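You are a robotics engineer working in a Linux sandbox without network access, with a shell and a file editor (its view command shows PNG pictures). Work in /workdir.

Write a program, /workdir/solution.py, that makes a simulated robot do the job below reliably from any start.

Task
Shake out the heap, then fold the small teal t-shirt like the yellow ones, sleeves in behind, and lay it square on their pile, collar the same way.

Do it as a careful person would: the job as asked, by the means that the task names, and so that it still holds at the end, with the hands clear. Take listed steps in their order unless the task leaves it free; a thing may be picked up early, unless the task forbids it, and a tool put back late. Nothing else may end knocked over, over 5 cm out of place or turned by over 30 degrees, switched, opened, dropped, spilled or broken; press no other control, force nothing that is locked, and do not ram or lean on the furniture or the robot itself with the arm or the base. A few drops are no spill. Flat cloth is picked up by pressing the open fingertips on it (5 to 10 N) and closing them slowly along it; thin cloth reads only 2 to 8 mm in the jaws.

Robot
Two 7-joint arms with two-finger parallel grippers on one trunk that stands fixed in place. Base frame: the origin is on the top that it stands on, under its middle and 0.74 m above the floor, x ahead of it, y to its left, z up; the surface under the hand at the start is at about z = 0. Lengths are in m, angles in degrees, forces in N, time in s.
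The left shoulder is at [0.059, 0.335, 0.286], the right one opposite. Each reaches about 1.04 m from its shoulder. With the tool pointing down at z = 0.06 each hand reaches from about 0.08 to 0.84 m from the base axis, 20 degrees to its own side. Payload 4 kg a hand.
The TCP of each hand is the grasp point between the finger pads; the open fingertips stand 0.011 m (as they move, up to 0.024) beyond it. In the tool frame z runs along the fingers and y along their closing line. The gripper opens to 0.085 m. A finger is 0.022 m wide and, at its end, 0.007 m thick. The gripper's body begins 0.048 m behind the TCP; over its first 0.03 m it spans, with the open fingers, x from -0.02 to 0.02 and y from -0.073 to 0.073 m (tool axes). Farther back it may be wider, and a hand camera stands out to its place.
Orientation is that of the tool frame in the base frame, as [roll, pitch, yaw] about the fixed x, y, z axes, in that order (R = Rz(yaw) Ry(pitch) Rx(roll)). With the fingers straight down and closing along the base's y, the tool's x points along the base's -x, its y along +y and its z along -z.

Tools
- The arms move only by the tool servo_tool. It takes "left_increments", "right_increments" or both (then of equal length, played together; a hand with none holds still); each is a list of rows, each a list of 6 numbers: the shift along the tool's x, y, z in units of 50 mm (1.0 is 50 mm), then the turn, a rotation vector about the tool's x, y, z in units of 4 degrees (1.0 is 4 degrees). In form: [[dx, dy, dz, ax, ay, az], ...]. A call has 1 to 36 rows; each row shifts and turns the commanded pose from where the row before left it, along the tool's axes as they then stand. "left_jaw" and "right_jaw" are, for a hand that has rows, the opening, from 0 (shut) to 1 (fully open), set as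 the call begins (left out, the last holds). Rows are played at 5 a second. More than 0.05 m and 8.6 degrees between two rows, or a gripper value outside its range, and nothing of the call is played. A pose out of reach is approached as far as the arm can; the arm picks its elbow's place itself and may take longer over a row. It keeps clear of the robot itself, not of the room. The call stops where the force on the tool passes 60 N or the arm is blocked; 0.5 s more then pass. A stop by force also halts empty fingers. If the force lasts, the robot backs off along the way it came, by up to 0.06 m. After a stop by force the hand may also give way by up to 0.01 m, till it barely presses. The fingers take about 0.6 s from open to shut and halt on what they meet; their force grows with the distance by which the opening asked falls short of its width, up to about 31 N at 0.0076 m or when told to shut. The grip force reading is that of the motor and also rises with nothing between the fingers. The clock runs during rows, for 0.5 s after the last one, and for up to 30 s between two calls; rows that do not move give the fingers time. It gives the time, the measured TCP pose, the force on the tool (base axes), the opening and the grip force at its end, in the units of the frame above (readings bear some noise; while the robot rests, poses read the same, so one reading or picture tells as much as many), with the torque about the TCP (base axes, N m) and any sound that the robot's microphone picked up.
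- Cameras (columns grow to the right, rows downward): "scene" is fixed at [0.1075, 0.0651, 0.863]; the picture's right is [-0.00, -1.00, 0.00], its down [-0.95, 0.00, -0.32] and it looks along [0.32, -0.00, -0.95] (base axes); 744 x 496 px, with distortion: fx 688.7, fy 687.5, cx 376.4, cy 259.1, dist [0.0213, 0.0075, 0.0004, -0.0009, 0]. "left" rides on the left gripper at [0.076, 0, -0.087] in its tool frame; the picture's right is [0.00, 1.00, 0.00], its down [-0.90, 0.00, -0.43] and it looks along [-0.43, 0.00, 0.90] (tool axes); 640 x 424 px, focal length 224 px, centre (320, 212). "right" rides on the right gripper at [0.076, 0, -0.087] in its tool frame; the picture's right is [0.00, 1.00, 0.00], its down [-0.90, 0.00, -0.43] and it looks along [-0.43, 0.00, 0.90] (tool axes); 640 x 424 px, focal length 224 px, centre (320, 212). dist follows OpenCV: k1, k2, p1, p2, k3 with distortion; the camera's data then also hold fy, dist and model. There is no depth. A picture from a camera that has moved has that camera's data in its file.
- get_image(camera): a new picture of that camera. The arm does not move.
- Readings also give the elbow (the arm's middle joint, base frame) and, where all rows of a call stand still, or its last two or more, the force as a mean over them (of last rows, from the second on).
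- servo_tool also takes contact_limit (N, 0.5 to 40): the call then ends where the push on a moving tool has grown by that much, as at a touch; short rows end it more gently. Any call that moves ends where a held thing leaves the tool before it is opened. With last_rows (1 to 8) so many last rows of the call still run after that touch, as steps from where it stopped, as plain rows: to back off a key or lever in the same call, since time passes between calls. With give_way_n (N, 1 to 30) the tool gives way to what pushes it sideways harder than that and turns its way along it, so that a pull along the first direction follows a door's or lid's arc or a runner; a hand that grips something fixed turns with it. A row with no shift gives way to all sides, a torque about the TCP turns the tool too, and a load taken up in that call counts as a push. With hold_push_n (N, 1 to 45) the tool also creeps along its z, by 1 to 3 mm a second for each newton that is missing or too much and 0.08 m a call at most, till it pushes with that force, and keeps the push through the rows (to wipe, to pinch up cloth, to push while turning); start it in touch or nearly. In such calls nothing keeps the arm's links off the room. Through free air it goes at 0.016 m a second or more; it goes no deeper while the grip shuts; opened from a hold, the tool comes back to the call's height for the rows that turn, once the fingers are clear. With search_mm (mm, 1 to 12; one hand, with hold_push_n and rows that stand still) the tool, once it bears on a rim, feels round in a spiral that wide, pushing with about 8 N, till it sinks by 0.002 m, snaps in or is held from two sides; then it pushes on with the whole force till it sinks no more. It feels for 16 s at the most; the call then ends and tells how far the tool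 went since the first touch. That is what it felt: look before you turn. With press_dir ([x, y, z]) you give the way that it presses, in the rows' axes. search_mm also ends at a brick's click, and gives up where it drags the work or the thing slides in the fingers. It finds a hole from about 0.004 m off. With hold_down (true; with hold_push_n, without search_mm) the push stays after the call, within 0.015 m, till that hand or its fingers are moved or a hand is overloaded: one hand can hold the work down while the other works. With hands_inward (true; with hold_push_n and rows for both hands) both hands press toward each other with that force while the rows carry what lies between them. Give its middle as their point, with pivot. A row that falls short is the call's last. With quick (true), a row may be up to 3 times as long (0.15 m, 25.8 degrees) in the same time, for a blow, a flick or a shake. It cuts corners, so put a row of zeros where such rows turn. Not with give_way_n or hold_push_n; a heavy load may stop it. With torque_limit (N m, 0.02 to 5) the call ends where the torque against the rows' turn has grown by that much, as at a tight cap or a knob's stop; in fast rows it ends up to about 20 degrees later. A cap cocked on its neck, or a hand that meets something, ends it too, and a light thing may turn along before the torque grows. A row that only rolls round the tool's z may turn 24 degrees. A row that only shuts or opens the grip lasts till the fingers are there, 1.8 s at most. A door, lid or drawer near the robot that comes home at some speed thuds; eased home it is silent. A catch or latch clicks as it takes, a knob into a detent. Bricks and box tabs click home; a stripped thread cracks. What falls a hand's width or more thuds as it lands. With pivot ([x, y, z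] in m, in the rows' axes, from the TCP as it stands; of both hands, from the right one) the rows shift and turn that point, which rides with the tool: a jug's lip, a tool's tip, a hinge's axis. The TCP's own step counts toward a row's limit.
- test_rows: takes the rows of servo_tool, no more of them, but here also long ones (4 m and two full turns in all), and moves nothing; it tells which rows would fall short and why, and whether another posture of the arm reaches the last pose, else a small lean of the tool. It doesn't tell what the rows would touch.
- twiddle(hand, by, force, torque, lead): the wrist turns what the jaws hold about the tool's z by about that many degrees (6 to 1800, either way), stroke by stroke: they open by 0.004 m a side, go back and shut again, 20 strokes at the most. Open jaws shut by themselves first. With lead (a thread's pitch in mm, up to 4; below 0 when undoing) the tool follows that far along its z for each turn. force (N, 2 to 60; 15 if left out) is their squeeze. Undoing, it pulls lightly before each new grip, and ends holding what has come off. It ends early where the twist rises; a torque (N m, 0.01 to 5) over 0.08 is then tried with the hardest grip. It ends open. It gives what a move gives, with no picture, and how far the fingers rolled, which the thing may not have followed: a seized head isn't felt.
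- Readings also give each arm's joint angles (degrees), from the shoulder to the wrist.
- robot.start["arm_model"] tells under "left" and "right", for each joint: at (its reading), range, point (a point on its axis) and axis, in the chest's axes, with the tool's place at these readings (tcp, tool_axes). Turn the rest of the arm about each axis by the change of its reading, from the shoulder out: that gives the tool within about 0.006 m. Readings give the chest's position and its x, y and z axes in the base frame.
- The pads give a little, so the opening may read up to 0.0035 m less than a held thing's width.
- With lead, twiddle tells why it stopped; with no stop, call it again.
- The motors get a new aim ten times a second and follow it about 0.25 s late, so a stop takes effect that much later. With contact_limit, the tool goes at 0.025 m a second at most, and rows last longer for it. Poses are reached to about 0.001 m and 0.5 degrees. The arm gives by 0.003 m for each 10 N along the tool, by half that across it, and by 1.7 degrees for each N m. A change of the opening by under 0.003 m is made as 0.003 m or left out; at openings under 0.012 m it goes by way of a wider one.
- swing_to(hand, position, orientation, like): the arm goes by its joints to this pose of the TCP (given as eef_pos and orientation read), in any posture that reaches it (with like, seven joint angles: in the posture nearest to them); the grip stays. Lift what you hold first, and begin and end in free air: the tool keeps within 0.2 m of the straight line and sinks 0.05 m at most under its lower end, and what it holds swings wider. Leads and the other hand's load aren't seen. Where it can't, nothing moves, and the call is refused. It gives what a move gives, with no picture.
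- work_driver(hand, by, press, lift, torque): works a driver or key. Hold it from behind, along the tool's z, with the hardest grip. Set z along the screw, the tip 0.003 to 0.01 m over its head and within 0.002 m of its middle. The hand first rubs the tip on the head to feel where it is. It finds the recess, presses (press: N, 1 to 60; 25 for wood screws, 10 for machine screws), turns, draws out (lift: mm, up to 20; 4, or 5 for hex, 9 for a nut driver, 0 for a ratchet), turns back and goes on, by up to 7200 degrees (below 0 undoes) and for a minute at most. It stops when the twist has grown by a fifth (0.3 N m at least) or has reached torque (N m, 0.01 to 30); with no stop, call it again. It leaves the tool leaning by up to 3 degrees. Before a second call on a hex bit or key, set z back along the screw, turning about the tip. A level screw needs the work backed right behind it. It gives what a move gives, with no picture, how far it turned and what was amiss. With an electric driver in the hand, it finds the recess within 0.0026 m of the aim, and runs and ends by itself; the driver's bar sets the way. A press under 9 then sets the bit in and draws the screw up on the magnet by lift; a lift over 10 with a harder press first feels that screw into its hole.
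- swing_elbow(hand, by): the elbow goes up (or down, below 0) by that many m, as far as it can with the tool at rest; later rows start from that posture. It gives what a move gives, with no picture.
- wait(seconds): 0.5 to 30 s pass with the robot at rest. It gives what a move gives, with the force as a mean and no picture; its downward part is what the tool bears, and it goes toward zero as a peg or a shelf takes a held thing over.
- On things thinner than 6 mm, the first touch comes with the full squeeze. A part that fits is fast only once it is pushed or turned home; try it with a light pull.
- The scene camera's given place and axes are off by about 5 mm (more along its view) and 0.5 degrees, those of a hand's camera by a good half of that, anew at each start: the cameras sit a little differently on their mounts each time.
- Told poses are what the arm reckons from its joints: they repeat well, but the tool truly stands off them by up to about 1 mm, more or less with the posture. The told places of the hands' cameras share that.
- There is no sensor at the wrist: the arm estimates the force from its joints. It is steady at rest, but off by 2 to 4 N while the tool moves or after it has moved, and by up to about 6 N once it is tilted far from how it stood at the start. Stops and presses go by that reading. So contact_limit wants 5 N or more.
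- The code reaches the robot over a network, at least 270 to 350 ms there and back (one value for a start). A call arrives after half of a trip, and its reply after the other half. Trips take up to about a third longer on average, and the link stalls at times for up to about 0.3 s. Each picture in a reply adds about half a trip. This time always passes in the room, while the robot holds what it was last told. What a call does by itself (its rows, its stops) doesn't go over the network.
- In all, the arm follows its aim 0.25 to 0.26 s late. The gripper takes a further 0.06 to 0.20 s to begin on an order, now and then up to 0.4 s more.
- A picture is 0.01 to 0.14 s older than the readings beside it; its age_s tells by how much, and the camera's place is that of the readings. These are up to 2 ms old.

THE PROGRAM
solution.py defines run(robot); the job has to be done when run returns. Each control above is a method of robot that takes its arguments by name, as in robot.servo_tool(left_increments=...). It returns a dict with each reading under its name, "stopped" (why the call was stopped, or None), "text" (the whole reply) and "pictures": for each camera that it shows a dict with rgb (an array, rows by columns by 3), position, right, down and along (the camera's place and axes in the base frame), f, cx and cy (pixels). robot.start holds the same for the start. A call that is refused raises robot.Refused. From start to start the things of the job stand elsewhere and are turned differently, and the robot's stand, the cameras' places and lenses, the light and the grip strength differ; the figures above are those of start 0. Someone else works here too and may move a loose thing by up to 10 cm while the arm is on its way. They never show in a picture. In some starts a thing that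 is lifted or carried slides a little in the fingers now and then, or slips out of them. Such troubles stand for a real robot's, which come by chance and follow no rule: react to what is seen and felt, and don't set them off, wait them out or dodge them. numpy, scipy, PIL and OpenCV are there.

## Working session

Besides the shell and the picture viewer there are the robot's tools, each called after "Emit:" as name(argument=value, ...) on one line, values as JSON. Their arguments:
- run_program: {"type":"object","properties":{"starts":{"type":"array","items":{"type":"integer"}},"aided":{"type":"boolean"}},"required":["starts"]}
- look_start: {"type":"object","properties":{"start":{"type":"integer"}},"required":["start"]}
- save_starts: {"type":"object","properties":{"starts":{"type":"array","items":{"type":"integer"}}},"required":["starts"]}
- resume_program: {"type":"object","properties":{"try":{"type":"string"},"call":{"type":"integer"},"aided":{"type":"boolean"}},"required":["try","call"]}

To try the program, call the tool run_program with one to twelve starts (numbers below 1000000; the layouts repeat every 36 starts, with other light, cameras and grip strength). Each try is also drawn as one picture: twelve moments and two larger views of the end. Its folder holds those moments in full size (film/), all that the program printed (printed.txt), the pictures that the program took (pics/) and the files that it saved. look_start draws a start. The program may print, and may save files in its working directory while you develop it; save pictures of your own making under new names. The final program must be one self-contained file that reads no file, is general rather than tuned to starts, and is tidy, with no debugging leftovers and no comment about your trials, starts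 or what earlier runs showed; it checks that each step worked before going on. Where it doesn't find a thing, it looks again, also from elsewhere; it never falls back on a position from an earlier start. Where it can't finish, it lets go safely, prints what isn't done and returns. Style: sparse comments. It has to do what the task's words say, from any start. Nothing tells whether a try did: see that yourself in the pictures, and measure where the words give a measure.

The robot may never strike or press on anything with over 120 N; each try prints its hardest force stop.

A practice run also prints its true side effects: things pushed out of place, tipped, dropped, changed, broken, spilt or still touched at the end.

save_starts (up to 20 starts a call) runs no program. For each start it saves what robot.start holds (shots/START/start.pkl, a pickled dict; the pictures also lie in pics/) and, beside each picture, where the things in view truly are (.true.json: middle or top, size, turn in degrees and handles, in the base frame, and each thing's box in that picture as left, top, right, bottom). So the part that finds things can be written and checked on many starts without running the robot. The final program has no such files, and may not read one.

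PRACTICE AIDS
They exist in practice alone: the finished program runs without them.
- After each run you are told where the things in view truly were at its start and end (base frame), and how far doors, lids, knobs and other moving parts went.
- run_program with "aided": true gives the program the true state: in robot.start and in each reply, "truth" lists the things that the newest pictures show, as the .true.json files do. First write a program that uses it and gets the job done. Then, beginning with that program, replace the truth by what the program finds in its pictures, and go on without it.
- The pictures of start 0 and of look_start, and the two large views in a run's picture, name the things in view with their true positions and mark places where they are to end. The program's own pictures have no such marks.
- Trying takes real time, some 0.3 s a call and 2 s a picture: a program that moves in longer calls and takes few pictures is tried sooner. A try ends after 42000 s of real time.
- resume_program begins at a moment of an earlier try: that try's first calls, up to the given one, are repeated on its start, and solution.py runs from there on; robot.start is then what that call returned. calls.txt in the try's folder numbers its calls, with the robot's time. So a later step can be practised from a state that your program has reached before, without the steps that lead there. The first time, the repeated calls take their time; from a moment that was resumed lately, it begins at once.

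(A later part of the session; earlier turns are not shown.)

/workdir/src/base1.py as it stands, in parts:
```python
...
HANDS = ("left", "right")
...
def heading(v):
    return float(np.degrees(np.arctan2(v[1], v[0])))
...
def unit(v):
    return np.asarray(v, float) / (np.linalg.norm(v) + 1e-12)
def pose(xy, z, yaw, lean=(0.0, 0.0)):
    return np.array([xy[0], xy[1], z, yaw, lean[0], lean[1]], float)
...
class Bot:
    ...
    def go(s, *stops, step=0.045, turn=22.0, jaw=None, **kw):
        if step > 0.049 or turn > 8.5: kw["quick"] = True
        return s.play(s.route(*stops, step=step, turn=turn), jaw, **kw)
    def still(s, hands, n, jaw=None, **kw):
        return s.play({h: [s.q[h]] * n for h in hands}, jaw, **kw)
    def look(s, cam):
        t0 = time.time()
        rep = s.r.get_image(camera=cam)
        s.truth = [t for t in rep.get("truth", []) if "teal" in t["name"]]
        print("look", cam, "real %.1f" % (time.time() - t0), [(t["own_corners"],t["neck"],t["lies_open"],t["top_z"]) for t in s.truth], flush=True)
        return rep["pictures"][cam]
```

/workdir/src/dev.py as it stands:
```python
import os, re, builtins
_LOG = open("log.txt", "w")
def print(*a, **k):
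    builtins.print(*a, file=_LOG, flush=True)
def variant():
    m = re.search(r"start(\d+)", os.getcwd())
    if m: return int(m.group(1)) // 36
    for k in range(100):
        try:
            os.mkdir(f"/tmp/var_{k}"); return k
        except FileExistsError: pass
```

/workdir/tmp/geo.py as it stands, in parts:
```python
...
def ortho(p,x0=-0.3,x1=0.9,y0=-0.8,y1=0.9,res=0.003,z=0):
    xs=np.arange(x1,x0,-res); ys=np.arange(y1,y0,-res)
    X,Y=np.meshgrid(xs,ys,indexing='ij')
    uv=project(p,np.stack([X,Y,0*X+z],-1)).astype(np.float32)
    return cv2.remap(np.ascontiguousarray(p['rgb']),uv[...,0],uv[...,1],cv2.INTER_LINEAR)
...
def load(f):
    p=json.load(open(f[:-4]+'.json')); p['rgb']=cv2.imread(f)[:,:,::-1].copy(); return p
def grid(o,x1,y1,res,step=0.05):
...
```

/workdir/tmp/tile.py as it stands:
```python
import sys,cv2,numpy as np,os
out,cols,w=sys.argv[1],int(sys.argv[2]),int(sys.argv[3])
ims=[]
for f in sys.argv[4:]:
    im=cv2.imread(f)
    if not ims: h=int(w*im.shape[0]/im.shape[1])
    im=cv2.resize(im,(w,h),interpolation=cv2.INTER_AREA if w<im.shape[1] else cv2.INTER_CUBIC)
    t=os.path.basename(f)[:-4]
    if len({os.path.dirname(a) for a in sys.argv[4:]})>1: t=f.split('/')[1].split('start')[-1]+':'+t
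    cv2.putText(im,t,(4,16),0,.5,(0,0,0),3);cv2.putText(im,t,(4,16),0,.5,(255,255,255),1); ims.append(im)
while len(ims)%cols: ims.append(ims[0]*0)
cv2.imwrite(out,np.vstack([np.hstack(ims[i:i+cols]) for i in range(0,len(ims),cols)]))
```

Emit:
run_program(starts=[0,36,72,108,144,180,216,252], aided=true)

```text
start 0: the program ran to its end; ended at 49 s after 26 calls; force stops 0; side effects: none; picture: runs/008_start0/film.png
truly, at the start (base frame, m): small teal t-shirt middle [0.406, -0.019, 0.031], its own corners (two of the hem, then the upper outer ends) [[0.439, -0.012, 0.008], [0.415, -0.002, 0.001], [0.36, 0.074, 0.001], [0.42, -0.122, 0.002]], the middle of its top edge [0.361, -0.03, 0.002], 21% lying open; folded yellow t-shirt middle [0.414, 0.267, 0.031], turned 88.0 degrees; folded yellow t-shirt middle [0.415, 0.277, 0.01], turned 86.0 degrees
truly, at the end (base frame, m): small teal t-shirt middle [0.595, -0.088, 0.006], its own corners (two of the hem, then the upper outer ends) [[0.391, -0.193, 0.002], [0.457, 0.101, 0.002], [0.67, 0.111, 0.002], [0.635, -0.329, 0.002]], the middle of its top edge [0.546, -0.104, 0.006], 65% lying open; folded yellow t-shirt middle [0.414, 0.267, 0.031], turned 88.0 degrees; folded yellow t-shirt middle [0.415, 0.277, 0.01], turned 86.0 degrees
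/workdir/runs/008_start0 0 0.03 0 0

start 36: the program ran to its end; ended at 53 s after 30 calls; force stops 0; side effects: none; picture: runs/008_start36/film.png
truly, at the start (base frame, m): small teal t-shirt middle [0.406, -0.019, 0.031], its own corners (two of the hem, then the upper outer ends) [[0.439, -0.012, 0.008], [0.415, -0.002, 0.001], [0.36, 0.074, 0.001], [0.42, -0.122, 0.002]], the middle of its top edge [0.361, -0.03, 0.002], 21% lying open; folded yellow t-shirt middle [0.413, 0.267, 0.031], turned 88.0 degrees; folded yellow t-shirt middle [0.415, 0.277, 0.01], turned 86.0 degrees
truly, at the end (base frame, m): small teal t-shirt middle [0.451, 0.14, 0.02], its own corners (two of the hem, then the upper outer ends) [[0.256, 0.121, 0.002], [0.444, 0.159, 0.003], [0.665, 0.185, 0.001], [0.23, 0.108, 0.009]], the middle of its top edge [0.442, 0.222, 0.043], 33% lying open; folded yellow t-shirt middle [0.413, 0.267, 0.031], turned 88.0 degrees; folded yellow t-shirt middle [0.415, 0.277, 0.01], turned 86.0 degrees
/workdir/runs/008_start36 1 0.05 0 0

start 72: the program ran to its end; ended at 42 s after 26 calls; force stops 0; side effects: none; picture: runs/008_start72/film.png
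truly, at the start (base frame, m): small teal t-shirt middle [0.406, -0.019, 0.031], its own corners (two of the hem, then the upper outer ends) [[0.439, -0.012, 0.008], [0.415, -0.002, 0.001], [0.36, 0.074, 0.001], [0.42, -0.122, 0.002]], the middle of its top edge [0.361, -0.03, 0.002], 21% lying open; folded yellow t-shirt middle [0.413, 0.267, 0.031], turned 88.0 degrees; folded yellow t-shirt middle [0.415, 0.277, 0.01], turned 86.0 degrees
truly, at the end (base frame, m): small teal t-shirt middle [0.595, -0.093, 0.006], its own corners (two of the hem, then the upper outer ends) [[0.4, -0.176, 0.006], [0.462, 0.107, 0.004], [0.682, 0.104, 0.014], [0.63, -0.335, 0.001]], the middle of its top edge [0.546, -0.107, 0.006], 65% lying open; folded yellow t-shirt middle [0.413, 0.267, 0.031], turned 88.0 degrees; folded yellow t-shirt middle [0.415, 0.277, 0.01], turned 86.0 degrees
/workdir/runs/008_start72 2 0.03 1 0

start 108: the program ran to its end; ended at 44 s after 25 calls; force stops 0; side effects: none; picture: runs/008_start108/film.png
truly, at the start (base frame, m): small teal t-shirt middle [0.406, -0.019, 0.031], its own corners (two of the hem, then the upper outer ends) [[0.439, -0.012, 0.008], [0.415, -0.002, 0.001], [0.36, 0.074, 0.001], [0.42, -0.122, 0.002]], the middle of its top edge [0.361, -0.03, 0.002], 21% lying open; folded yellow t-shirt middle [0.414, 0.267, 0.031], turned 88.0 degrees; folded yellow t-shirt middle [0.415, 0.277, 0.01], turned 86.0 degrees
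truly, at the end (base frame, m): small teal t-shirt middle [0.601, -0.067, 0.006], its own corners (two of the hem, then the upper outer ends) [[0.408, -0.168, 0.003], [0.456, 0.119, 0.003], [0.671, 0.136, 0.001], [0.659, -0.302, 0.016]], the middle of its top edge [0.556, -0.085, 0.006], 64% lying open; folded yellow t-shirt middle [0.414, 0.267, 0.031], turned 88.0 degrees; folded yellow t-shirt middle [0.415, 0.277, 0.01], turned 86.0 degrees
/workdir/runs/008_start108 3 0.05 1 0

start 144: the program ran to its end; ended at 44 s after 26 calls; force stops 0; side effects: none; picture: runs/008_start144/film.png
truly, at the start (base frame, m): small teal t-shirt middle [0.406, -0.019, 0.031], its own corners (two of the hem, then the upper outer ends) [[0.439, -0.012, 0.008], [0.415, -0.002, 0.001], [0.36, 0.074, 0.001], [0.42, -0.122, 0.002]], the middle of its top edge [0.361, -0.03, 0.002], 21% lying open; folded yellow t-shirt middle [0.414, 0.267, 0.031], turned 88.0 degrees; folded yellow t-shirt middle [0.415, 0.277, 0.01], turned 86.0 degrees
truly, at the end (base frame, m): small teal t-shirt middle [0.595, -0.096, 0.005], its own corners (two of the hem, then the upper outer ends) [[0.389, -0.204, 0.002], [0.462, 0.104, 0.006], [0.685, 0.093, 0.013], [0.632, -0.341, 0.002]], the middle of its top edge [0.544, -0.108, 0.006], 66% lying open; folded yellow t-shirt middle [0.414, 0.267, 0.031], turned 88.0 degrees; folded yellow t-shirt middle [0.415, 0.277, 0.01], turned 86.0 degrees
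/workdir/runs/008_start144 4 0.03 0 12

start 180: the program ran to its end; ended at 55 s after 30 calls; force stops 0; side effects: none; picture: runs/008_start180/film.png
truly, at the start (base frame, m): small teal t-shirt middle [0.406, -0.019, 0.031], its own corners (two of the hem, then the upper outer ends) [[0.439, -0.012, 0.008], [0.415, -0.002, 0.001], [0.36, 0.074, 0.001], [0.42, -0.122, 0.002]], the middle of its top edge [0.361, -0.03, 0.002], 21% lying open; folded yellow t-shirt middle [0.414, 0.267, 0.031], turned 88.0 degrees; folded yellow t-shirt middle [0.415, 0.277, 0.01], turned 86.0 degrees
truly, at the end (base frame, m): small teal t-shirt middle [0.427, -0.342, 0.015], its own corners (two of the hem, then the upper outer ends) [[0.365, -0.344, 0.045], [0.315, -0.414, 0.002], [0.228, -0.307, 0.008], [0.651, -0.361, 0.014]], the middle of its top edge [0.434, -0.366, 0.013], 40% lying open; folded yellow t-shirt middle [0.414, 0.267, 0.031], turned 88.0 degrees; folded yellow t-shirt middle [0.415, 0.277, 0.01], turned 86.0 degrees
/workdir/runs/008_start180 5 0.05 0 12

start 216: the program ran to its end; ended at 45 s after 26 calls; force stops 0; side effects: none; picture: runs/008_start216/film.png
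truly, at the start (base frame, m): small teal t-shirt middle [0.406, -0.019, 0.031], its own corners (two of the hem, then the upper outer ends) [[0.439, -0.012, 0.008], [0.415, -0.002, 0.001], [0.36, 0.074, 0.001], [0.42, -0.122, 0.002]], the middle of its top edge [0.361, -0.03, 0.002], 21% lying open; folded yellow t-shirt middle [0.413, 0.267, 0.031], turned 88.0 degrees; folded yellow t-shirt middle [0.415, 0.277, 0.01], turned 86.0 degrees
truly, at the end (base frame, m): small teal t-shirt middle [0.6, -0.02, 0.007], its own corners (two of the hem, then the upper outer ends) [[0.434, -0.185, 0.002], [0.424, 0.119, 0.002], [0.66, 0.162, 0.003], [0.694, -0.244, 0.012]], the middle of its top edge [0.557, -0.046, 0.006], 62% lying open; folded yellow t-shirt middle [0.413, 0.267, 0.031], turned 88.0 degrees; folded yellow t-shirt middle [0.415, 0.277, 0.01], turned 86.0 degrees
/workdir/runs/008_start216 6 0.03 1 12

start 252: the program ran to its end; ended at 45 s after 25 calls; force stops 0; side effects: none; picture: runs/008_start252/film.png
truly, at the start (base frame, m): small teal t-shirt middle [0.406, -0.019, 0.031], its own corners (two of the hem, then the upper outer ends) [[0.439, -0.012, 0.008], [0.415, -0.002, 0.001], [0.36, 0.074, 0.001], [0.42, -0.122, 0.002]], the middle of its top edge [0.361, -0.03, 0.002], 21% lying open; folded yellow t-shirt middle [0.414, 0.267, 0.031], turned 88.0 degrees; folded yellow t-shirt middle [0.415, 0.277, 0.01], turned 86.0 degrees
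truly, at the end (base frame, m): small teal t-shirt middle [0.596, -0.051, 0.006], its own corners (two of the hem, then the upper outer ends) [[0.427, -0.192, 0.002], [0.431, 0.114, 0.004], [0.653, 0.15, 0.001], [0.661, -0.29, 0.004]], the middle of its top edge [0.552, -0.072, 0.006], 64% lying open; folded yellow t-shirt middle [0.414, 0.267, 0.031], turned 88.0 degrees; folded yellow t-shirt middle [0.415, 0.277, 0.01], turned 86.0 degrees
/workdir/runs/008_start252 7 0.05 1 12
```

```bash
cd /workdir; ls -l --time-style=full-iso runs/008*/printed.txt runs/008*/solution.py | cut -c30-; cut -c1-230 runs/008_start0/log.txt; for s in 36 72 108 144 180 216 252; do echo == $s; sed -n '3,4p;7p' runs/008_start$s/log.txt | cut -c1-250; done; python3 tmp/tile.py tmp/a.jpg 4 480 $(for s in 0 108 216 252; do ls runs/008_start$s/pics/*scene.png | tail -4; done)
```

```text
 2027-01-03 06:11:07.380920062 +0000 runs/008_start0/printed.txt
 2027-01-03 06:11:06.377132536 +0000 runs/008_start0/solution.py
 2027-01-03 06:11:19.048919538 +0000 runs/008_start108/printed.txt
 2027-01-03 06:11:18.369082607 +0000 runs/008_start108/solution.py
 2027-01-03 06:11:07.712920047 +0000 runs/008_start144/printed.txt
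 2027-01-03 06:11:06.892770839 +0000 runs/008_start144/solution.py
 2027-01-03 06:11:06.504920101 +0000 runs/008_start180/printed.txt
 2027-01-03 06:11:05.628020629 +0000 runs/008_start180/solution.py
 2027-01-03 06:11:07.040920077 +0000 runs/008_start216/printed.txt
 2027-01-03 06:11:06.155048401 +0000 runs/008_start216/solution.py
 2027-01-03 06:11:08.116920028 +0000 runs/008_start252/printed.txt
 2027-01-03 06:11:07.175401609 +0000 runs/008_start252/solution.py
 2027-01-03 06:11:17.884919590 +0000 runs/008_start36/printed.txt
 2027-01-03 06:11:17.190862290 +0000 runs/008_start36/solution.py
 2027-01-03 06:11:05.468920147 +0000 runs/008_start72/printed.txt
 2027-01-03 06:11:04.584975047 +0000 runs/008_start72/solution.py
servo 14 t 4.9 real 3  l:[0.3578, 0.1332, 0.2008] F[0.0, 0.8, -1.5] w0.0301 g0.1 r:[0.466, -0.1634, 0.1996] F[-1.1, -0.5, 0.7] w0.0301 g0.0
servo 5 t 6.8 real 7  l:[0.3606, 0.0825, 0.0272] F[-1.0, -0.5, 1.5] w0.0304 g0.3 r:[0.4467, -0.1167, 0.0271] F[-0.2, -1.4, 0.9] w0.0301 g0.0
servo 4 t 8.4 real 21  l:[0.3608, 0.0826, 0.0267] F[-1.1, 0.1, 7.2] w0.0304 g0.5 r:[0.447, -0.1167, 0.0249] F[-1.2, -1.5, 7.0] w0.0301 g0.2
servo 1 t 14.3 real 88  l:[0.3609, 0.0823, 0.0272] F[-0.6, 0.0, 8.2] w0.0047 g31.2 r:[0.4471, -0.1163, 0.0259] F[-1.1, -1.0, 8.7] w0.0043 g7.4
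look left real 7.0 [([[0.439, -0.012, 0.008], [0.415, -0.002, 0.001], [0.362, 0.074, 0.0], [0.43, -0.115, 0.001]], [0.361, -0.03, 0.002], 0.2, 0.1)]
look right real 8.8 [([[0.439, -0.012, 0.008], [0.415, -0.002, 0.001], [0.362, 0.074, 0.0], [0.43, -0.115, 0.001]], [0.361, -0.03, 0.002], 0.2, 0.1)]
servo 12 t 18.7 real 66  l:[0.3999, 0.099, 0.4777] F[1.1, 2.9, -1.7] w0.0047 g30.9 r:[0.3996, -0.3001, 0.4766] F[-2.2, 0.3, -0.1] w0.004 g7.5
look scene real 6.3 [([[0.384, -0.179, 0.148], [0.408, 0.093, 0.218], [0.406, 0.082, 0.439], [0.39, -0.276, 0.448]], [0.386, -0.096, 0.306], 0.18, 0.475)]
servo 1 t 20.4 real 22  l:[0.4001, 0.1149, 0.4795] F[0.1, -0.5, -1.9] w0.0047 g30.7 r:[0.4003, -0.315, 0.4802] F[-2.0, 1.3, 0.0] w0.004 g6.7
servo 1 t 21.5 real 16  l:[0.4004, 0.1256, 0.4799] F[-0.5, -0.7, -2.5] w0.0047 g31.0 r:[0.4001, -0.3247, 0.4802] F[-2.5, 1.0, -0.3] w0.004 g6.8
servo 1 t 22.5 real 16  l:[0.3994, 0.1342, 0.4797] F[1.0, -1.4, -0.6] w0.0047 g31.2 r:[0.3999, -0.3346, 0.4802] F[-1.9, 1.2, -0.6] w0.004 g6.7
servo 1 t 23.6 real 15  l:[0.3998, 0.1449, 0.4797] F[0.1, -3.5, -1.4] w0.0047 g30.9 r:[0.3999, -0.345, 0.4797] F[-1.8, 2.8, -0.4] w0.004 g7.1
servo 1 t 24.7 real 16  l:[0.4001, 0.1541, 0.4803] F[-1.1, -3.3, 0.5] w0.0043 g30.5 r:[0.4, -0.3531, 0.4801] F[-2.5, 5.1, 0.4] w0.004 g6.6
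look scene real 8.7 [([[0.402, -0.193, 0.196], [0.419, 0.074, 0.222], [0.406, 0.128, 0.439], [0.394, -0.327, 0.449]], [0.392, -0.098, 0.36], 0.13, 0.481)]
servo 9 t 30.1 real 71  l:[0.3994, 0.1482, 0.4802] F[-1.4, -2.4, -1.7] w0.0043 g30.4 r:[0.3999, -0.3495, 0.4805] F[-1.3, 1.5, 0.6] w0.004 g7.4
look scene real 5.6 [([[0.393, -0.194, 0.192], [0.398, 0.079, 0.22], [0.405, 0.124, 0.439], [0.393, -0.324, 0.448]], [0.396, -0.099, 0.353], 0.12, 0.477)]
look left real 7.7 [([[0.409, -0.195, 0.192], [0.434, 0.077, 0.221], [0.406, 0.124, 0.439], [0.393, -0.323, 0.449]], [0.392, -0.099, 0.353], 0.15, 0.477)]
servo 19 t 36.5 real 64  l:[0.6607, 0.1674, 0.0401] F[-1.7, -3.3, -0.4] w0.0043 g30.7 r:[0.6612, -0.327, 0.0396] F[-2.5, 2.3, 0.7] w0.004 g7.2
look scene real 4.9 [([[0.403, -0.184, 0.002], [0.433, 0.104, 0.002], [0.647, 0.142, 0.005], [0.649, -0.303, 0.012]], [0.554, -0.077, 0.006], 0.6, 0.039)]
servo 1 t 38.5 real 15  l:[0.661, 0.1686, 0.0396] F[0.1, 0.1, -1.5] w0.0403 g0.1 r:[0.6612, -0.3292, 0.0388] F[-1.6, -0.3, 0.4] w0.04 g0.1
servo 3 t 40.8 real 5  l:[0.6004, 0.2171, 0.2994] F[-0.6, 0.3, -0.5] w0.0403 g0.0 r:[0.6, -0.3756, 0.3] F[-1.5, 0.4, 0.0] w0.04 g0.0
look scene real 0.9 [([[0.391, -0.193, 0.002], [0.457, 0.101, 0.002], [0.67, 0.111, 0.002], [0.635, -0.329, 0.002]], [0.546, -0.104, 0.006], 0.65, 0.026)]
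servo 3 t 43.6 real 1  l:[0.6003, 0.2174, 0.3005] F[-0.8, 0.6, -0.5] w0.0403 g0.0 r:[0.599, -0.3768, 0.2999] F[-1.1, 0.5, -0.1] w0.04 g0.0
servo 3 t 45.2 real 1  l:[0.6003, 0.2174, 0.3004] F[-0.8, 0.6, -0.4] w0.0403 g0.1 r:[0.5991, -0.3767, 0.3] F[-1.2, 0.4, -0.2] w0.04 g0.0
servo 3 t 46.7 real 1  l:[0.6003, 0.2174, 0.3004] F[-0.8, 0.6, -0.5] w0.0403 g0.0 r:[0.5991, -0.3767, 0.3] F[-1.4, 0.4, -0.2] w0.04 g0.0
servo 3 t 48.3 real 1  l:[0.6003, 0.2174, 0.3004] F[-0.8, 0.5, -0.4] w0.0403 g0.0 r:[0.5991, -0.3767, 0.3] F[-1.2, 0.5, -0.1] w0.04 g0.1
== 36
servo 4 t 9.0 real 16  l:[0.3619, 0.0827, 0.0209] F[0.5, -0.4, 7.3] w0.0512 g1.7 r:[0.4474, -0.1169, 0.0229] F[-0.9, -1.1, 5.5] w0.0508 g0.5
servo 1 t 14.9 real 76  l:[0.3616, 0.0814, 0.0241] F[-1.4, 0.4, 15.3] w0.0056 g4.7 r:[0.4498, -0.116, 0.0267] F[1.4, 0.5, 11.4] w0.006 g5.5
servo 12 t 19.4 real 62  l:[0.3993, 0.0999, 0.4736] F[1.8, 0.0, -1.8] w0.0044 g24.6 r:[0.4018, -0.3004, 0.4743] F[-0.3, 0.2, -1.4] w0.0053 g3.9
== 72
servo 4 t 8.6 real 22  l:[0.3618, 0.0834, 0.0262] F[-0.6, 0.9, 6.5] w0.0308 g0.3 r:[0.4474, -0.1177, 0.0266] F[-0.1, -1.8, 8.2] w0.0304 g1.0
servo 1 t 9.8 real 16  l:[0.3614, 0.0831, 0.0267] F[-0.9, -0.7, 8.3] w0.0055 g23.0 r:[0.4481, -0.117, 0.0271] F[0.0, -1.9, 6.5] w0.0035 g23.0
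servo 12 t 14.6 real 53  l:[0.3993, 0.0975, 0.4778] F[1.7, 0.3, -0.6] w0.0053 g22.4 r:[0.4005, -0.2983, 0.477] F[0.8, -0.5, -1.7] w0.0035 g22.7
== 108
servo 4 t 10.8 real 15  l:[0.3613, 0.0829, 0.0211] F[-0.6, 0.1, 6.3] w0.0508 g1.0 r:[0.4477, -0.117, 0.0225] F[0.3, 0.0, 6.6] w0.0508 g1.0
servo 1 t 13.8 real 36  l:[0.3623, 0.0822, 0.0245] F[-0.1, 1.2, 6.0] w0.0045 g22.5 r:[0.4482, -0.117, 0.0264] F[1.4, 0.0, 7.3] w0.0035 g22.8
servo 12 t 18.7 real 55  l:[0.4003, 0.0996, 0.4757] F[0.1, -0.3, -0.9] w0.0045 g22.8 r:[0.401, -0.2982, 0.4782] F[-0.5, 0.0, -1.3] w0.0035 g23.1
== 144
servo 4 t 9.5 real 23  l:[0.362, 0.0838, 0.0264] F[-1.5, -0.9, 7.3] w0.0299 g1.0 r:[0.4469, -0.1173, 0.0276] F[-0.3, 0.0, 7.3] w0.0299 g0.2
servo 1 t 11.0 real 21  l:[0.3624, 0.0837, 0.0269] F[-0.2, -1.0, 6.7] w0.0052 g25.6 r:[0.4482, -0.1173, 0.028] F[1.6, 0.0, 7.0] w0.0032 g25.5
servo 12 t 15.6 real 47  l:[0.4009, 0.1002, 0.4776] F[-0.5, -2.0, -2.3] w0.0049 g25.6 r:[0.402, -0.2977, 0.4791] F[-1.3, 0.1, 1.5] w0.0029 g25.8
== 180
servo 4 t 10.1 real 22  l:[0.3624, 0.0835, 0.0456] F[-2.0, 0.7, 2.0] w0.0505 g0.0 r:[0.4467, -0.1163, 0.0235] F[0.9, -0.3, 6.4] w0.0509 g1.8 left hand out of reach, approached as far as the arm can: row 4 (row 4: joint 1, 7 at its end (1 is at the sh
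servo 1 t 16.1 real 65  l:[0.3631, 0.0831, 0.0449] F[-0.3, 0.8, -0.4] w0.0 g25.8 r:[0.4494, -0.1153, 0.0274] F[2.6, 1.6, 13.9] w0.0065 g6.2
servo 12 t 21.3 real 51  l:[0.3973, 0.0971, 0.4795] F[1.3, 1.2, -0.3] w0.0 g25.4 r:[0.4028, -0.2973, 0.4739] F[0.8, -2.2, -3.3] w0.0053 g3.5
== 216
servo 4 t 8.2 real 21  l:[0.362, 0.0828, 0.0263] F[-2.4, -0.9, 7.8] w0.0304 g0.8 r:[0.4472, -0.1172, 0.027] F[-1.4, 0.8, 6.8] w0.03 g0.4
servo 1 t 14.0 real 83  l:[0.3618, 0.0822, 0.0271] F[-2.5, 1.0, 7.1] w0.0055 g24.3 r:[0.4485, -0.1165, 0.0276] F[0.5, 1.0, 7.2] w0.004 g9.0
servo 12 t 18.2 real 67  l:[0.3976, 0.0992, 0.4789] F[-0.6, -1.9, 0.1] w0.0055 g24.2 r:[0.3982, -0.2978, 0.4767] F[0.7, -0.4, 1.0] w0.0036 g7.2
== 252
servo 4 t 8.7 real 19  l:[0.3615, 0.0826, 0.0224] F[-2.0, 0.6, 6.4] w0.0503 g0.1 r:[0.4483, -0.1171, 0.0242] F[0.4, 0.4, 6.7] w0.0507 g1.2
servo 1 t 14.6 real 81  l:[0.3616, 0.0822, 0.0256] F[1.0, 1.9, 7.1] w0.0059 g8.4 r:[0.4486, -0.1173, 0.0278] F[1.7, -0.6, 5.8] w0.0044 g36.1
servo 12 t 19.1 real 68  l:[0.4009, 0.1001, 0.4779] F[-0.7, 1.1, 0.1] w0.0059 g8.8 r:[0.4013, -0.2986, 0.4774] F[1.4, 1.3, -1.1] w0.0041 g35.5
```

View /workdir/tmp/a.jpg

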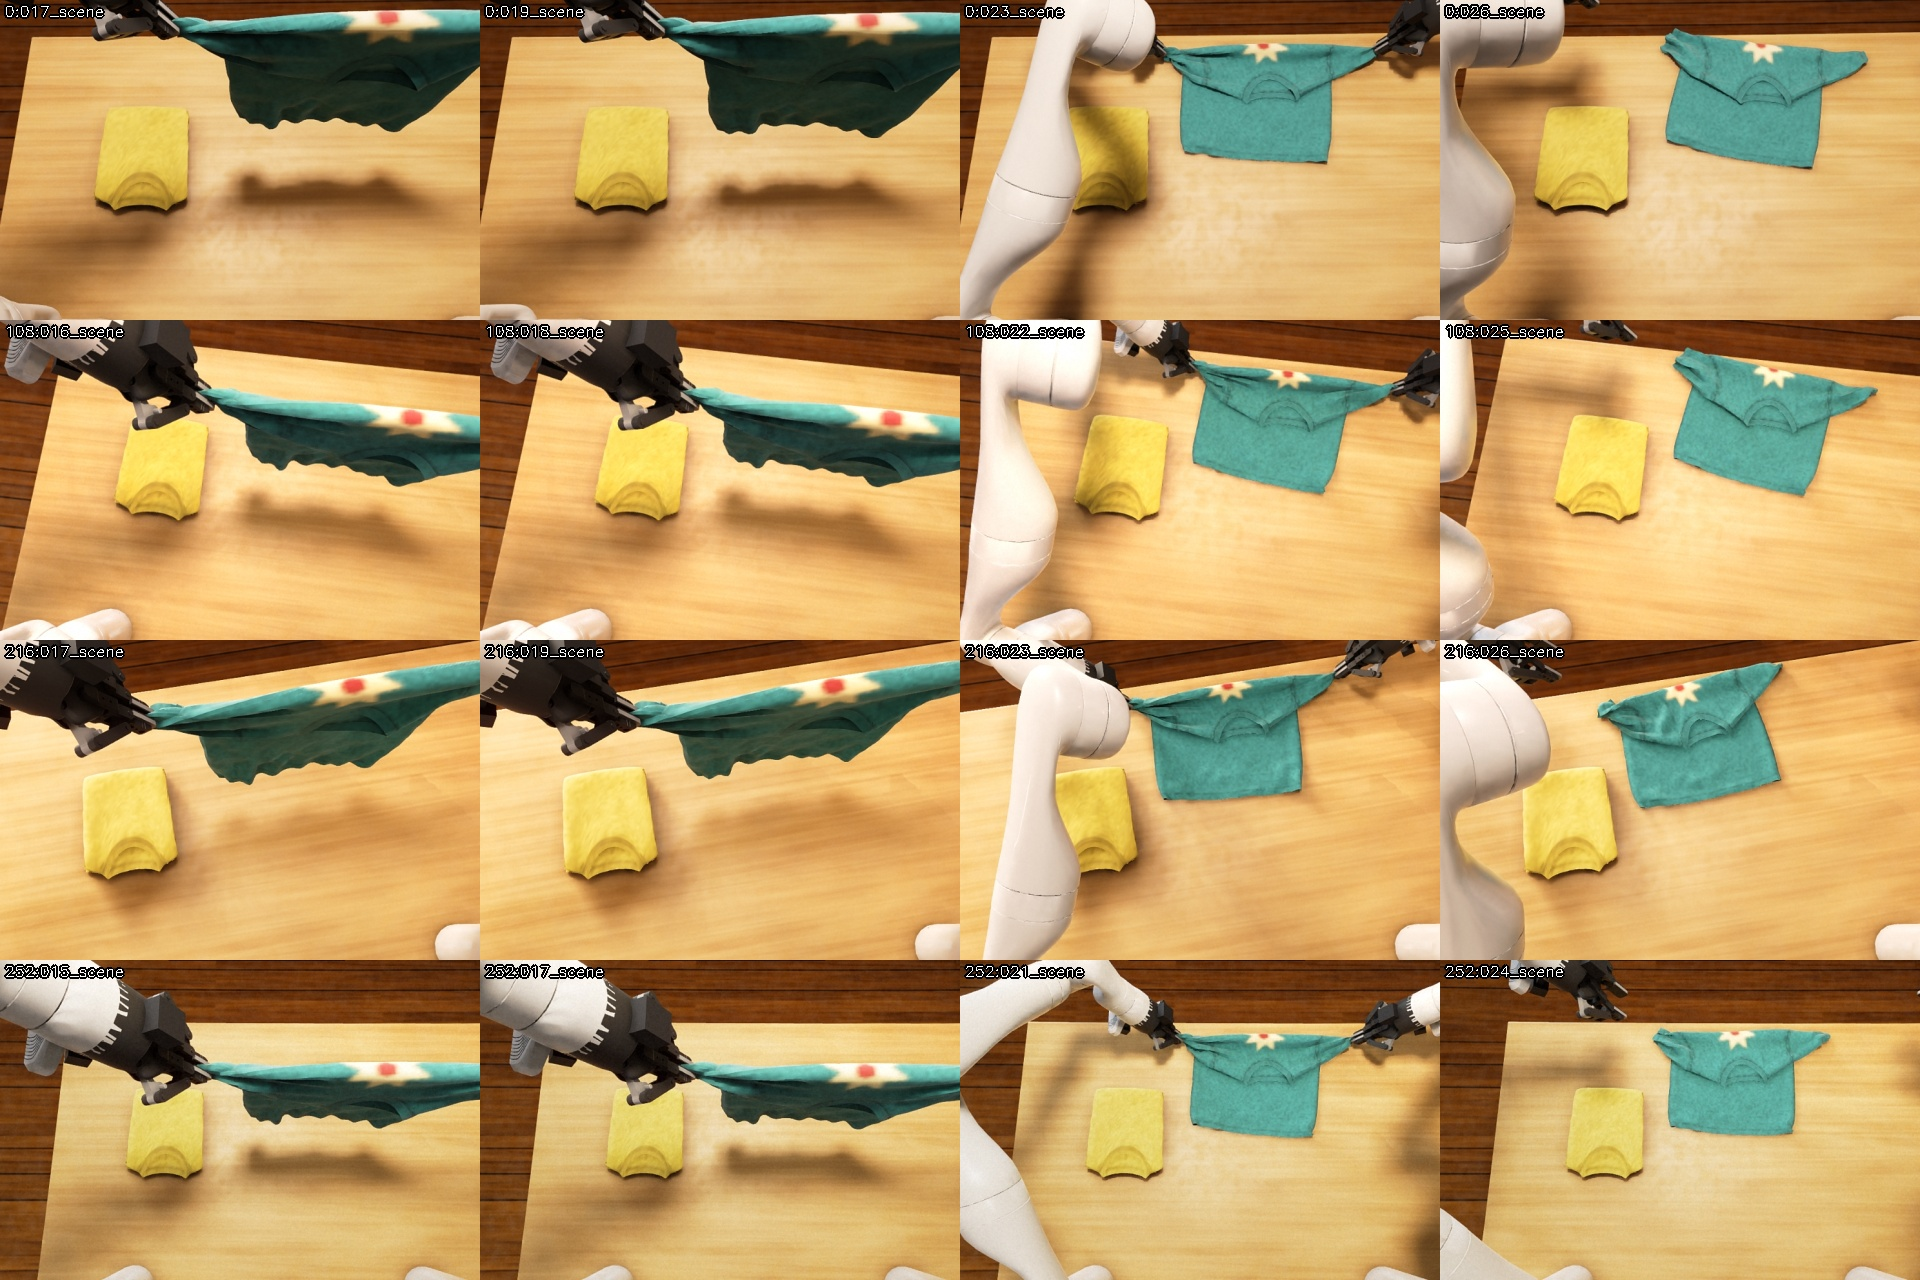

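```bash
cd /workdir; cut -c1-260 runs/008_start36/log.txt | sed -n '7,22p'; cat > src/e1.py <<'E'
def tipz(w): return float(np.interp(w,[0,.025,.04,.06,.085],[.0249,.0247,.0232,.0194,.0115]))
def run(robot):
    b = Bot(robot)
    b.look("scene"); oc=np.array(b.truth[0]["own_corners"])[:,:2]
    w=0.03
    e=unit(oc[1]-oc[0]); up=np.array([e[1],-e[0]])
    P=dict(left=oc[1]-e*0.003+up*0.005,right=oc[0]+e*0.003+up*0.005); Y=dict(left=heading(e),right=heading(-e))
    def at(z): return {h:pose(P[h],z,Y[h]) for h in HANDS}
    b.go(at(0.1),jaw=w,step=0.1)
    b.go(at(0.06),at(tipz(w)+0.002),turn=8)
    b.still(HANDS,2,hold_push_n=7)
    b.still(HANDS,1,jaw=0,hold_push_n=7)
    b.look("left")
    sep=np.linalg.norm(P["left"]-P["right"])
    def pair(x,yc,sep,z,ln=30): return dict(left=pose([x,yc+sep/2],z,90,[0,-ln]),right=pose([x,yc-sep/2],z,-90,[0,ln]))
    b.go(pair(0.48,-0.07,sep,0.2,15),pair(0.45,-0.12,sep,0.52,35),turn=8)
    b.look("scene")
    b.go(pair(0.66,-0.12,sep,0.44,35),turn=8)
    b.look("scene")
    b.go(pair(0.22,-0.12,sep,0.04,0),turn=8)
    b.still(HANDS,1,jaw=0.03)
    b.go(pair(0.22,-0.12,sep+.02,0.1,0),pair(0.42,-0.12,sep+.3,0.3,0),step=0.1)
    b.look("scene");b.look("left");b.look("right")
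E
cat src/base1.py src/dev.py src/e1.py > solution.py
```

```text
servo 12 t 19.4 real 62  l:[0.3993, 0.0999, 0.4736] F[1.8, 0.0, -1.8] w0.0044 g24.6 r:[0.4018, -0.3004, 0.4743] F[-0.3, 0.2, -1.4] w0.0053 g3.9
look scene real 6.2 [([[0.387, -0.165, 0.155], [0.409, 0.103, 0.232], [0.399, 0.08, 0.45], [0.401, -0.277, 0.464]], [0.38, -0.093, 0.321], 0.17, 0.485)]
servo 1 t 20.9 real 18  l:[0.4001, 0.1145, 0.4801] F[1.2, -1.8, -2.3] w0.0044 g24.1 r:[0.4012, -0.3149, 0.4804] F[-0.7, 1.1, -1.5] w0.0053 g2.9
servo 1 t 22.0 real 17  l:[0.3999, 0.1253, 0.4794] F[0.7, -2.1, -3.0] w0.0044 g25.0 r:[0.3992, -0.3244, 0.4802] F[-0.8, 1.5, -1.4] w0.0053 g3.6
servo 1 t 23.2 real 15  l:[0.4005, 0.1346, 0.4805] F[-0.1, -2.5, -2.3] w0.0044 g25.3 r:[0.4002, -0.3353, 0.48] F[-0.2, 3.0, -0.3] w0.0053 g3.5
servo 1 t 24.3 real 15  l:[0.3997, 0.1443, 0.4796] F[0.0, -3.0, -3.8] w0.0044 g24.7 r:[0.3995, -0.3441, 0.4802] F[0.7, 3.7, -0.3] w0.0053 g3.1
servo 1 t 25.5 real 17 stopped in row 1 (right hand): the held thing left the tool; the commanded pose is now the measured one l:[0.4002, 0.1563, 0.4803] F[1.2, -0.5, -2.5] w0.0044 g24.7 r:[0.4001, -0.3563, 0.4796] F[-1.1, 0.5, 0.1] w0.0 g19.4 stopped in row 1
servo 1 t 26.6 real 16  l:[0.3999, 0.165, 0.4798] F[0.7, -0.9, -3.0] w0.0044 g25.3 r:[0.4001, -0.3648, 0.4799] F[-0.4, 1.4, -0.9] w0.0 g20.5
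servo 1 t 27.8 real 17  l:[0.4004, 0.1749, 0.4805] F[1.4, -0.8, -3.0] w0.0044 g25.1 r:[0.3998, -0.3751, 0.4807] F[-0.9, 1.7, 0.3] w0.0 g20.3
servo 1 t 28.8 real 15  l:[0.3997, 0.1856, 0.48] F[0.3, -0.2, -3.7] w0.0044 g24.9 r:[0.3998, -0.385, 0.4797] F[-0.6, 0.9, -0.9] w0.0 g20.6
servo 1 t 29.8 real 14  l:[0.3996, 0.1943, 0.4793] F[1.0, -0.5, -3.8] w0.0044 g24.9 r:[0.4009, -0.3952, 0.4796] F[-1.0, 0.9, -0.7] w0.0 g20.3
look scene real 6.0 [([[0.419, 0.14, 0.057], [0.447, 0.11, 0.229], [0.4, 0.174, 0.457], [0.349, 0.128, 0.046]], [0.402, 0.235, 0.258], 0.1, 0.49)]
servo 8 t 33.4 real 37  l:[0.4004, 0.188, 0.4806] F[-0.3, -0.2, -0.6] w0.0044 g24.5 r:[0.3989, -0.3873, 0.4803] F[0.2, -0.1, -1.0] w0.0 g20.5
look scene real 4.4 [([[0.416, 0.124, 0.06], [0.457, 0.112, 0.23], [0.401, 0.168, 0.458], [0.349, 0.104, 0.058]], [0.396, 0.224, 0.257], 0.11, 0.492)]
look left real 6.4 [([[0.422, 0.138, 0.06], [0.452, 0.109, 0.23], [0.401, 0.168, 0.458], [0.353, 0.121, 0.056]], [0.401, 0.229, 0.259], 0.11, 0.492)]
servo 19 t 40.8 real 72  l:[0.6595, 0.2051, 0.0398] F[-1.2, 0.5, -0.2] w0.0044 g24.5 r:[0.6604, -0.3665, 0.039] F[-1.4, 0.0, -0.3] w0.0 g20.2
```

Emit:
resume_program(try="runs/008_start0", call=22, aided=true)

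```text
start 0: the program ran to its end; ended at 72 s after 16 calls; force stops 0; side effects: none; picture: runs/009_start0/film.png
truly, at the start (base frame, m): small teal t-shirt middle [0.406, -0.019, 0.031], its own corners (two of the hem, then the upper outer ends) [[0.439, -0.012, 0.008], [0.415, -0.002, 0.001], [0.36, 0.074, 0.001], [0.42, -0.122, 0.002]], the middle of its top edge [0.361, -0.03, 0.002], 21% lying open; folded yellow t-shirt middle [0.414, 0.267, 0.031], turned 88.0 degrees; folded yellow t-shirt middle [0.415, 0.277, 0.01], turned 86.0 degrees
truly, at the end (base frame, m): small teal t-shirt middle [0.458, -0.118, 0.005], its own corners (two of the hem, then the upper outer ends) [[0.232, -0.28, 0.008], [0.235, 0.035, 0.01], [0.544, 0.05, 0.001], [0.579, -0.256, 0.001]], the middle of its top edge [0.656, -0.119, 0.002], 93% lying open; folded yellow t-shirt middle [0.414, 0.267, 0.031], turned 88.0 degrees; folded yellow t-shirt middle [0.415, 0.277, 0.01], turned 86.0 degrees
```

```bash
cd /workdir; d=$(ls -d runs/*|tail -1); cut -c1-330 $d/log.txt;  python3 tmp/tile.py tmp/a.jpg 3 640 $(ls $d/pics/*.png | tail -6)
```

```text
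look scene real 1.0 [([[0.391, -0.193, 0.002], [0.457, 0.101, 0.002], [0.67, 0.111, 0.002], [0.635, -0.329, 0.002]], [0.546, -0.104, 0.006], 0.65, 0.026)]
servo 4 t 44.9 real 2  l:[0.4611, 0.0971, 0.1004] F[0.6, -0.2, -1.9] w0.0295 g0.0 r:[0.3967, -0.1922, 0.0996] F[1.2, -1.4, 0.9] w0.0301 g0.0
servo 2 t 46.9 real 7  l:[0.4602, 0.0966, 0.027] F[0.2, 1.5, 0.6] w0.0295 g0.3 r:[0.3967, -0.1911, 0.0263] F[0.6, -0.8, 0.2] w0.0301 g0.0
servo 2 t 48.1 real 8  l:[0.462, 0.0963, 0.0255] F[-0.7, 0.9, 6.3] w0.0301 g1.0 r:[0.3978, -0.1909, 0.0249] F[-0.4, -1.1, 6.3] w0.0304 g0.0
servo 1 t 49.6 real 11  l:[0.4623, 0.0962, 0.0263] F[3.0, -0.6, 5.9] w0.0028 g30.5 r:[0.3992, -0.1907, 0.0257] F[1.9, -0.8, 5.8] w0.0025 g30.7
look left real 3.6 [([[0.398, -0.198, 0.003], [0.462, 0.099, 0.003], [0.66, 0.119, 0.001], [0.634, -0.33, 0.002]], [0.542, -0.101, 0.006], 0.65, 0.025)]
servo 13 t 54.4 real 30  l:[0.4506, 0.0262, 0.5154] F[0.0, 2.5, -2.4] w0.0028 g30.5 r:[0.452, -0.2679, 0.5153] F[-2.0, -0.6, 0.3] w0.0025 g31.1
look scene real 3.2 [([[0.452, -0.26, 0.493], [0.45, 0.015, 0.495], [0.436, 0.037, 0.152], [0.425, -0.261, 0.153]], [0.464, -0.121, 0.089], 0.15, 0.519)]
servo 5 t 61.0 real 34  l:[0.6602, 0.0274, 0.4404] F[-0.5, 2.5, -1.2] w0.0028 g30.6 r:[0.6595, -0.2665, 0.4396] F[-1.2, 0.6, 0.2] w0.0025 g31.1
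look scene real 2.8 [([[0.659, -0.258, 0.416], [0.66, 0.017, 0.42], [0.667, 0.031, 0.076], [0.648, -0.264, 0.075]], [0.681, -0.116, 0.014], 0.16, 0.444)]
servo 14 t 67.4 real 36  l:[0.2513, 0.0288, 0.0697] F[-0.2, 0.5, -1.5] w0.0028 g31.0 r:[0.266, -0.2686, 0.0843] F[0.9, -0.4, 1.5] w0.0025 g30.8 right hand out of reach, approached as far as the arm can: row 13 (row 13: joint 4 at its end (1 is at the shoulder); short by 0.02 m and 1.0 degrees)
servo 1 t 68.9 real 8  l:[0.2513, 0.0288, 0.0697] F[-0.4, 0.6, -1.4] w0.0301 g0.1 r:[0.266, -0.2686, 0.0842] F[1.0, -0.6, 1.5] w0.0304 g0.1
servo 5 t 70.7 real 1  l:[0.2195, 0.0376, 0.1] F[1.4, -0.2, -0.7] w0.0301 g0.0 r:[0.2635, -0.2694, 0.0847] F[1.4, 0.5, -0.6] w0.0304 g0.1 right hand out of reach, approached as far as the arm can: row 1 (row 1: joint 4 at its end (1 is at the shoulder); short by 0.048 m and 3.0 degrees)
look scene real 0.9 [([[0.232, -0.28, 0.008], [0.235, 0.035, 0.01], [0.544, 0.05, 0.001], [0.579, -0.256, 0.001]], [0.656, -0.119, 0.002], 0.93, 0.028)]
look left real 0.7 [([[0.232, -0.28, 0.008], [0.235, 0.035, 0.01], [0.544, 0.05, 0.001], [0.579, -0.256, 0.001]], [0.656, -0.119, 0.002], 0.93, 0.028)]
look right real 0.6 [([[0.232, -0.28, 0.008], [0.235, 0.035, 0.01], [0.544, 0.05, 0.001], [0.579, -0.256, 0.001]], [0.656, -0.119, 0.002], 0.93, 0.028)]
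```

View /workdir/tmp/a.jpg

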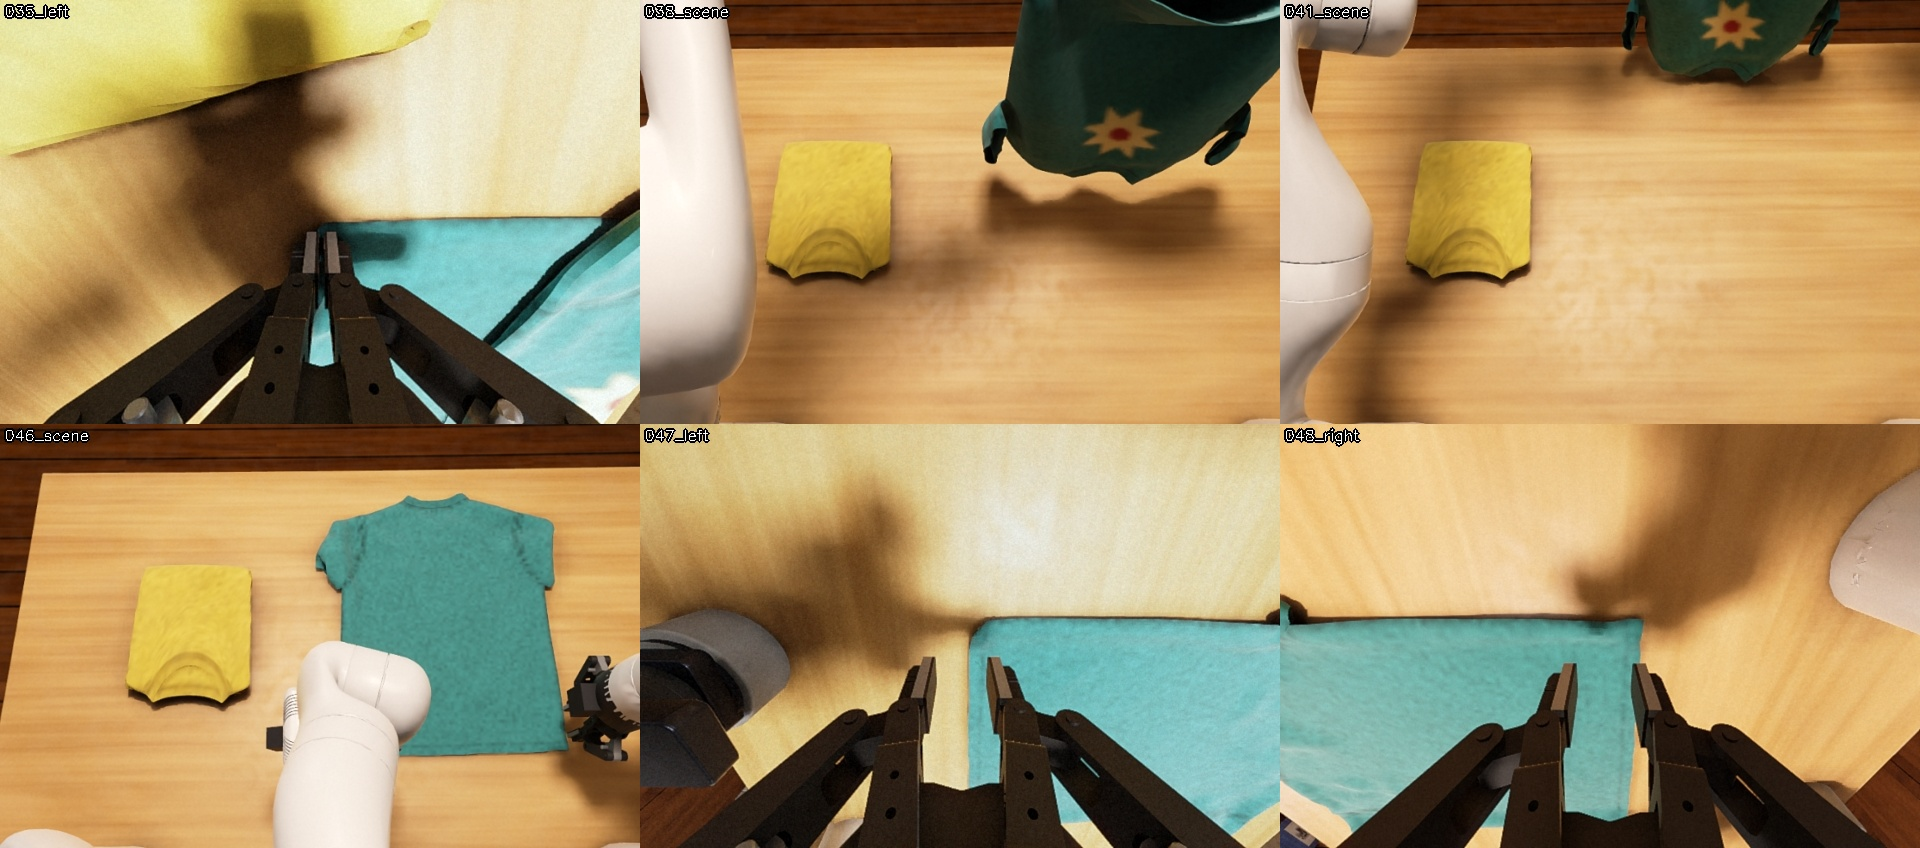

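```bash
cd /workdir; cat > tmp/a.py <<'E'
from geo import *
o=grid(ortho(load('runs/009_start0/pics/046_scene.png'),.18,.72,-.38,.42,.0008,0.003),.72,.42,.0008)
o2=grid(ortho(load('runs/008_start0/pics/026_scene.png'),.18,.72,-.38,.2,.0008,0.003),.72,.2,.0008)
cv2.imwrite('tmp/a.jpg',np.hstack([o,o2]))
E
python3 tmp/a.py; tail -8 runs/009_start0/calls.txt
```

```text
31 61.0 s servo_tool
32 61.4 s get_image
33 67.4 s servo_tool
34 68.9 s servo_tool
35 70.7 s servo_tool
36 71.0 s get_image
37 71.6 s get_image
38 72.1 s get_image
```

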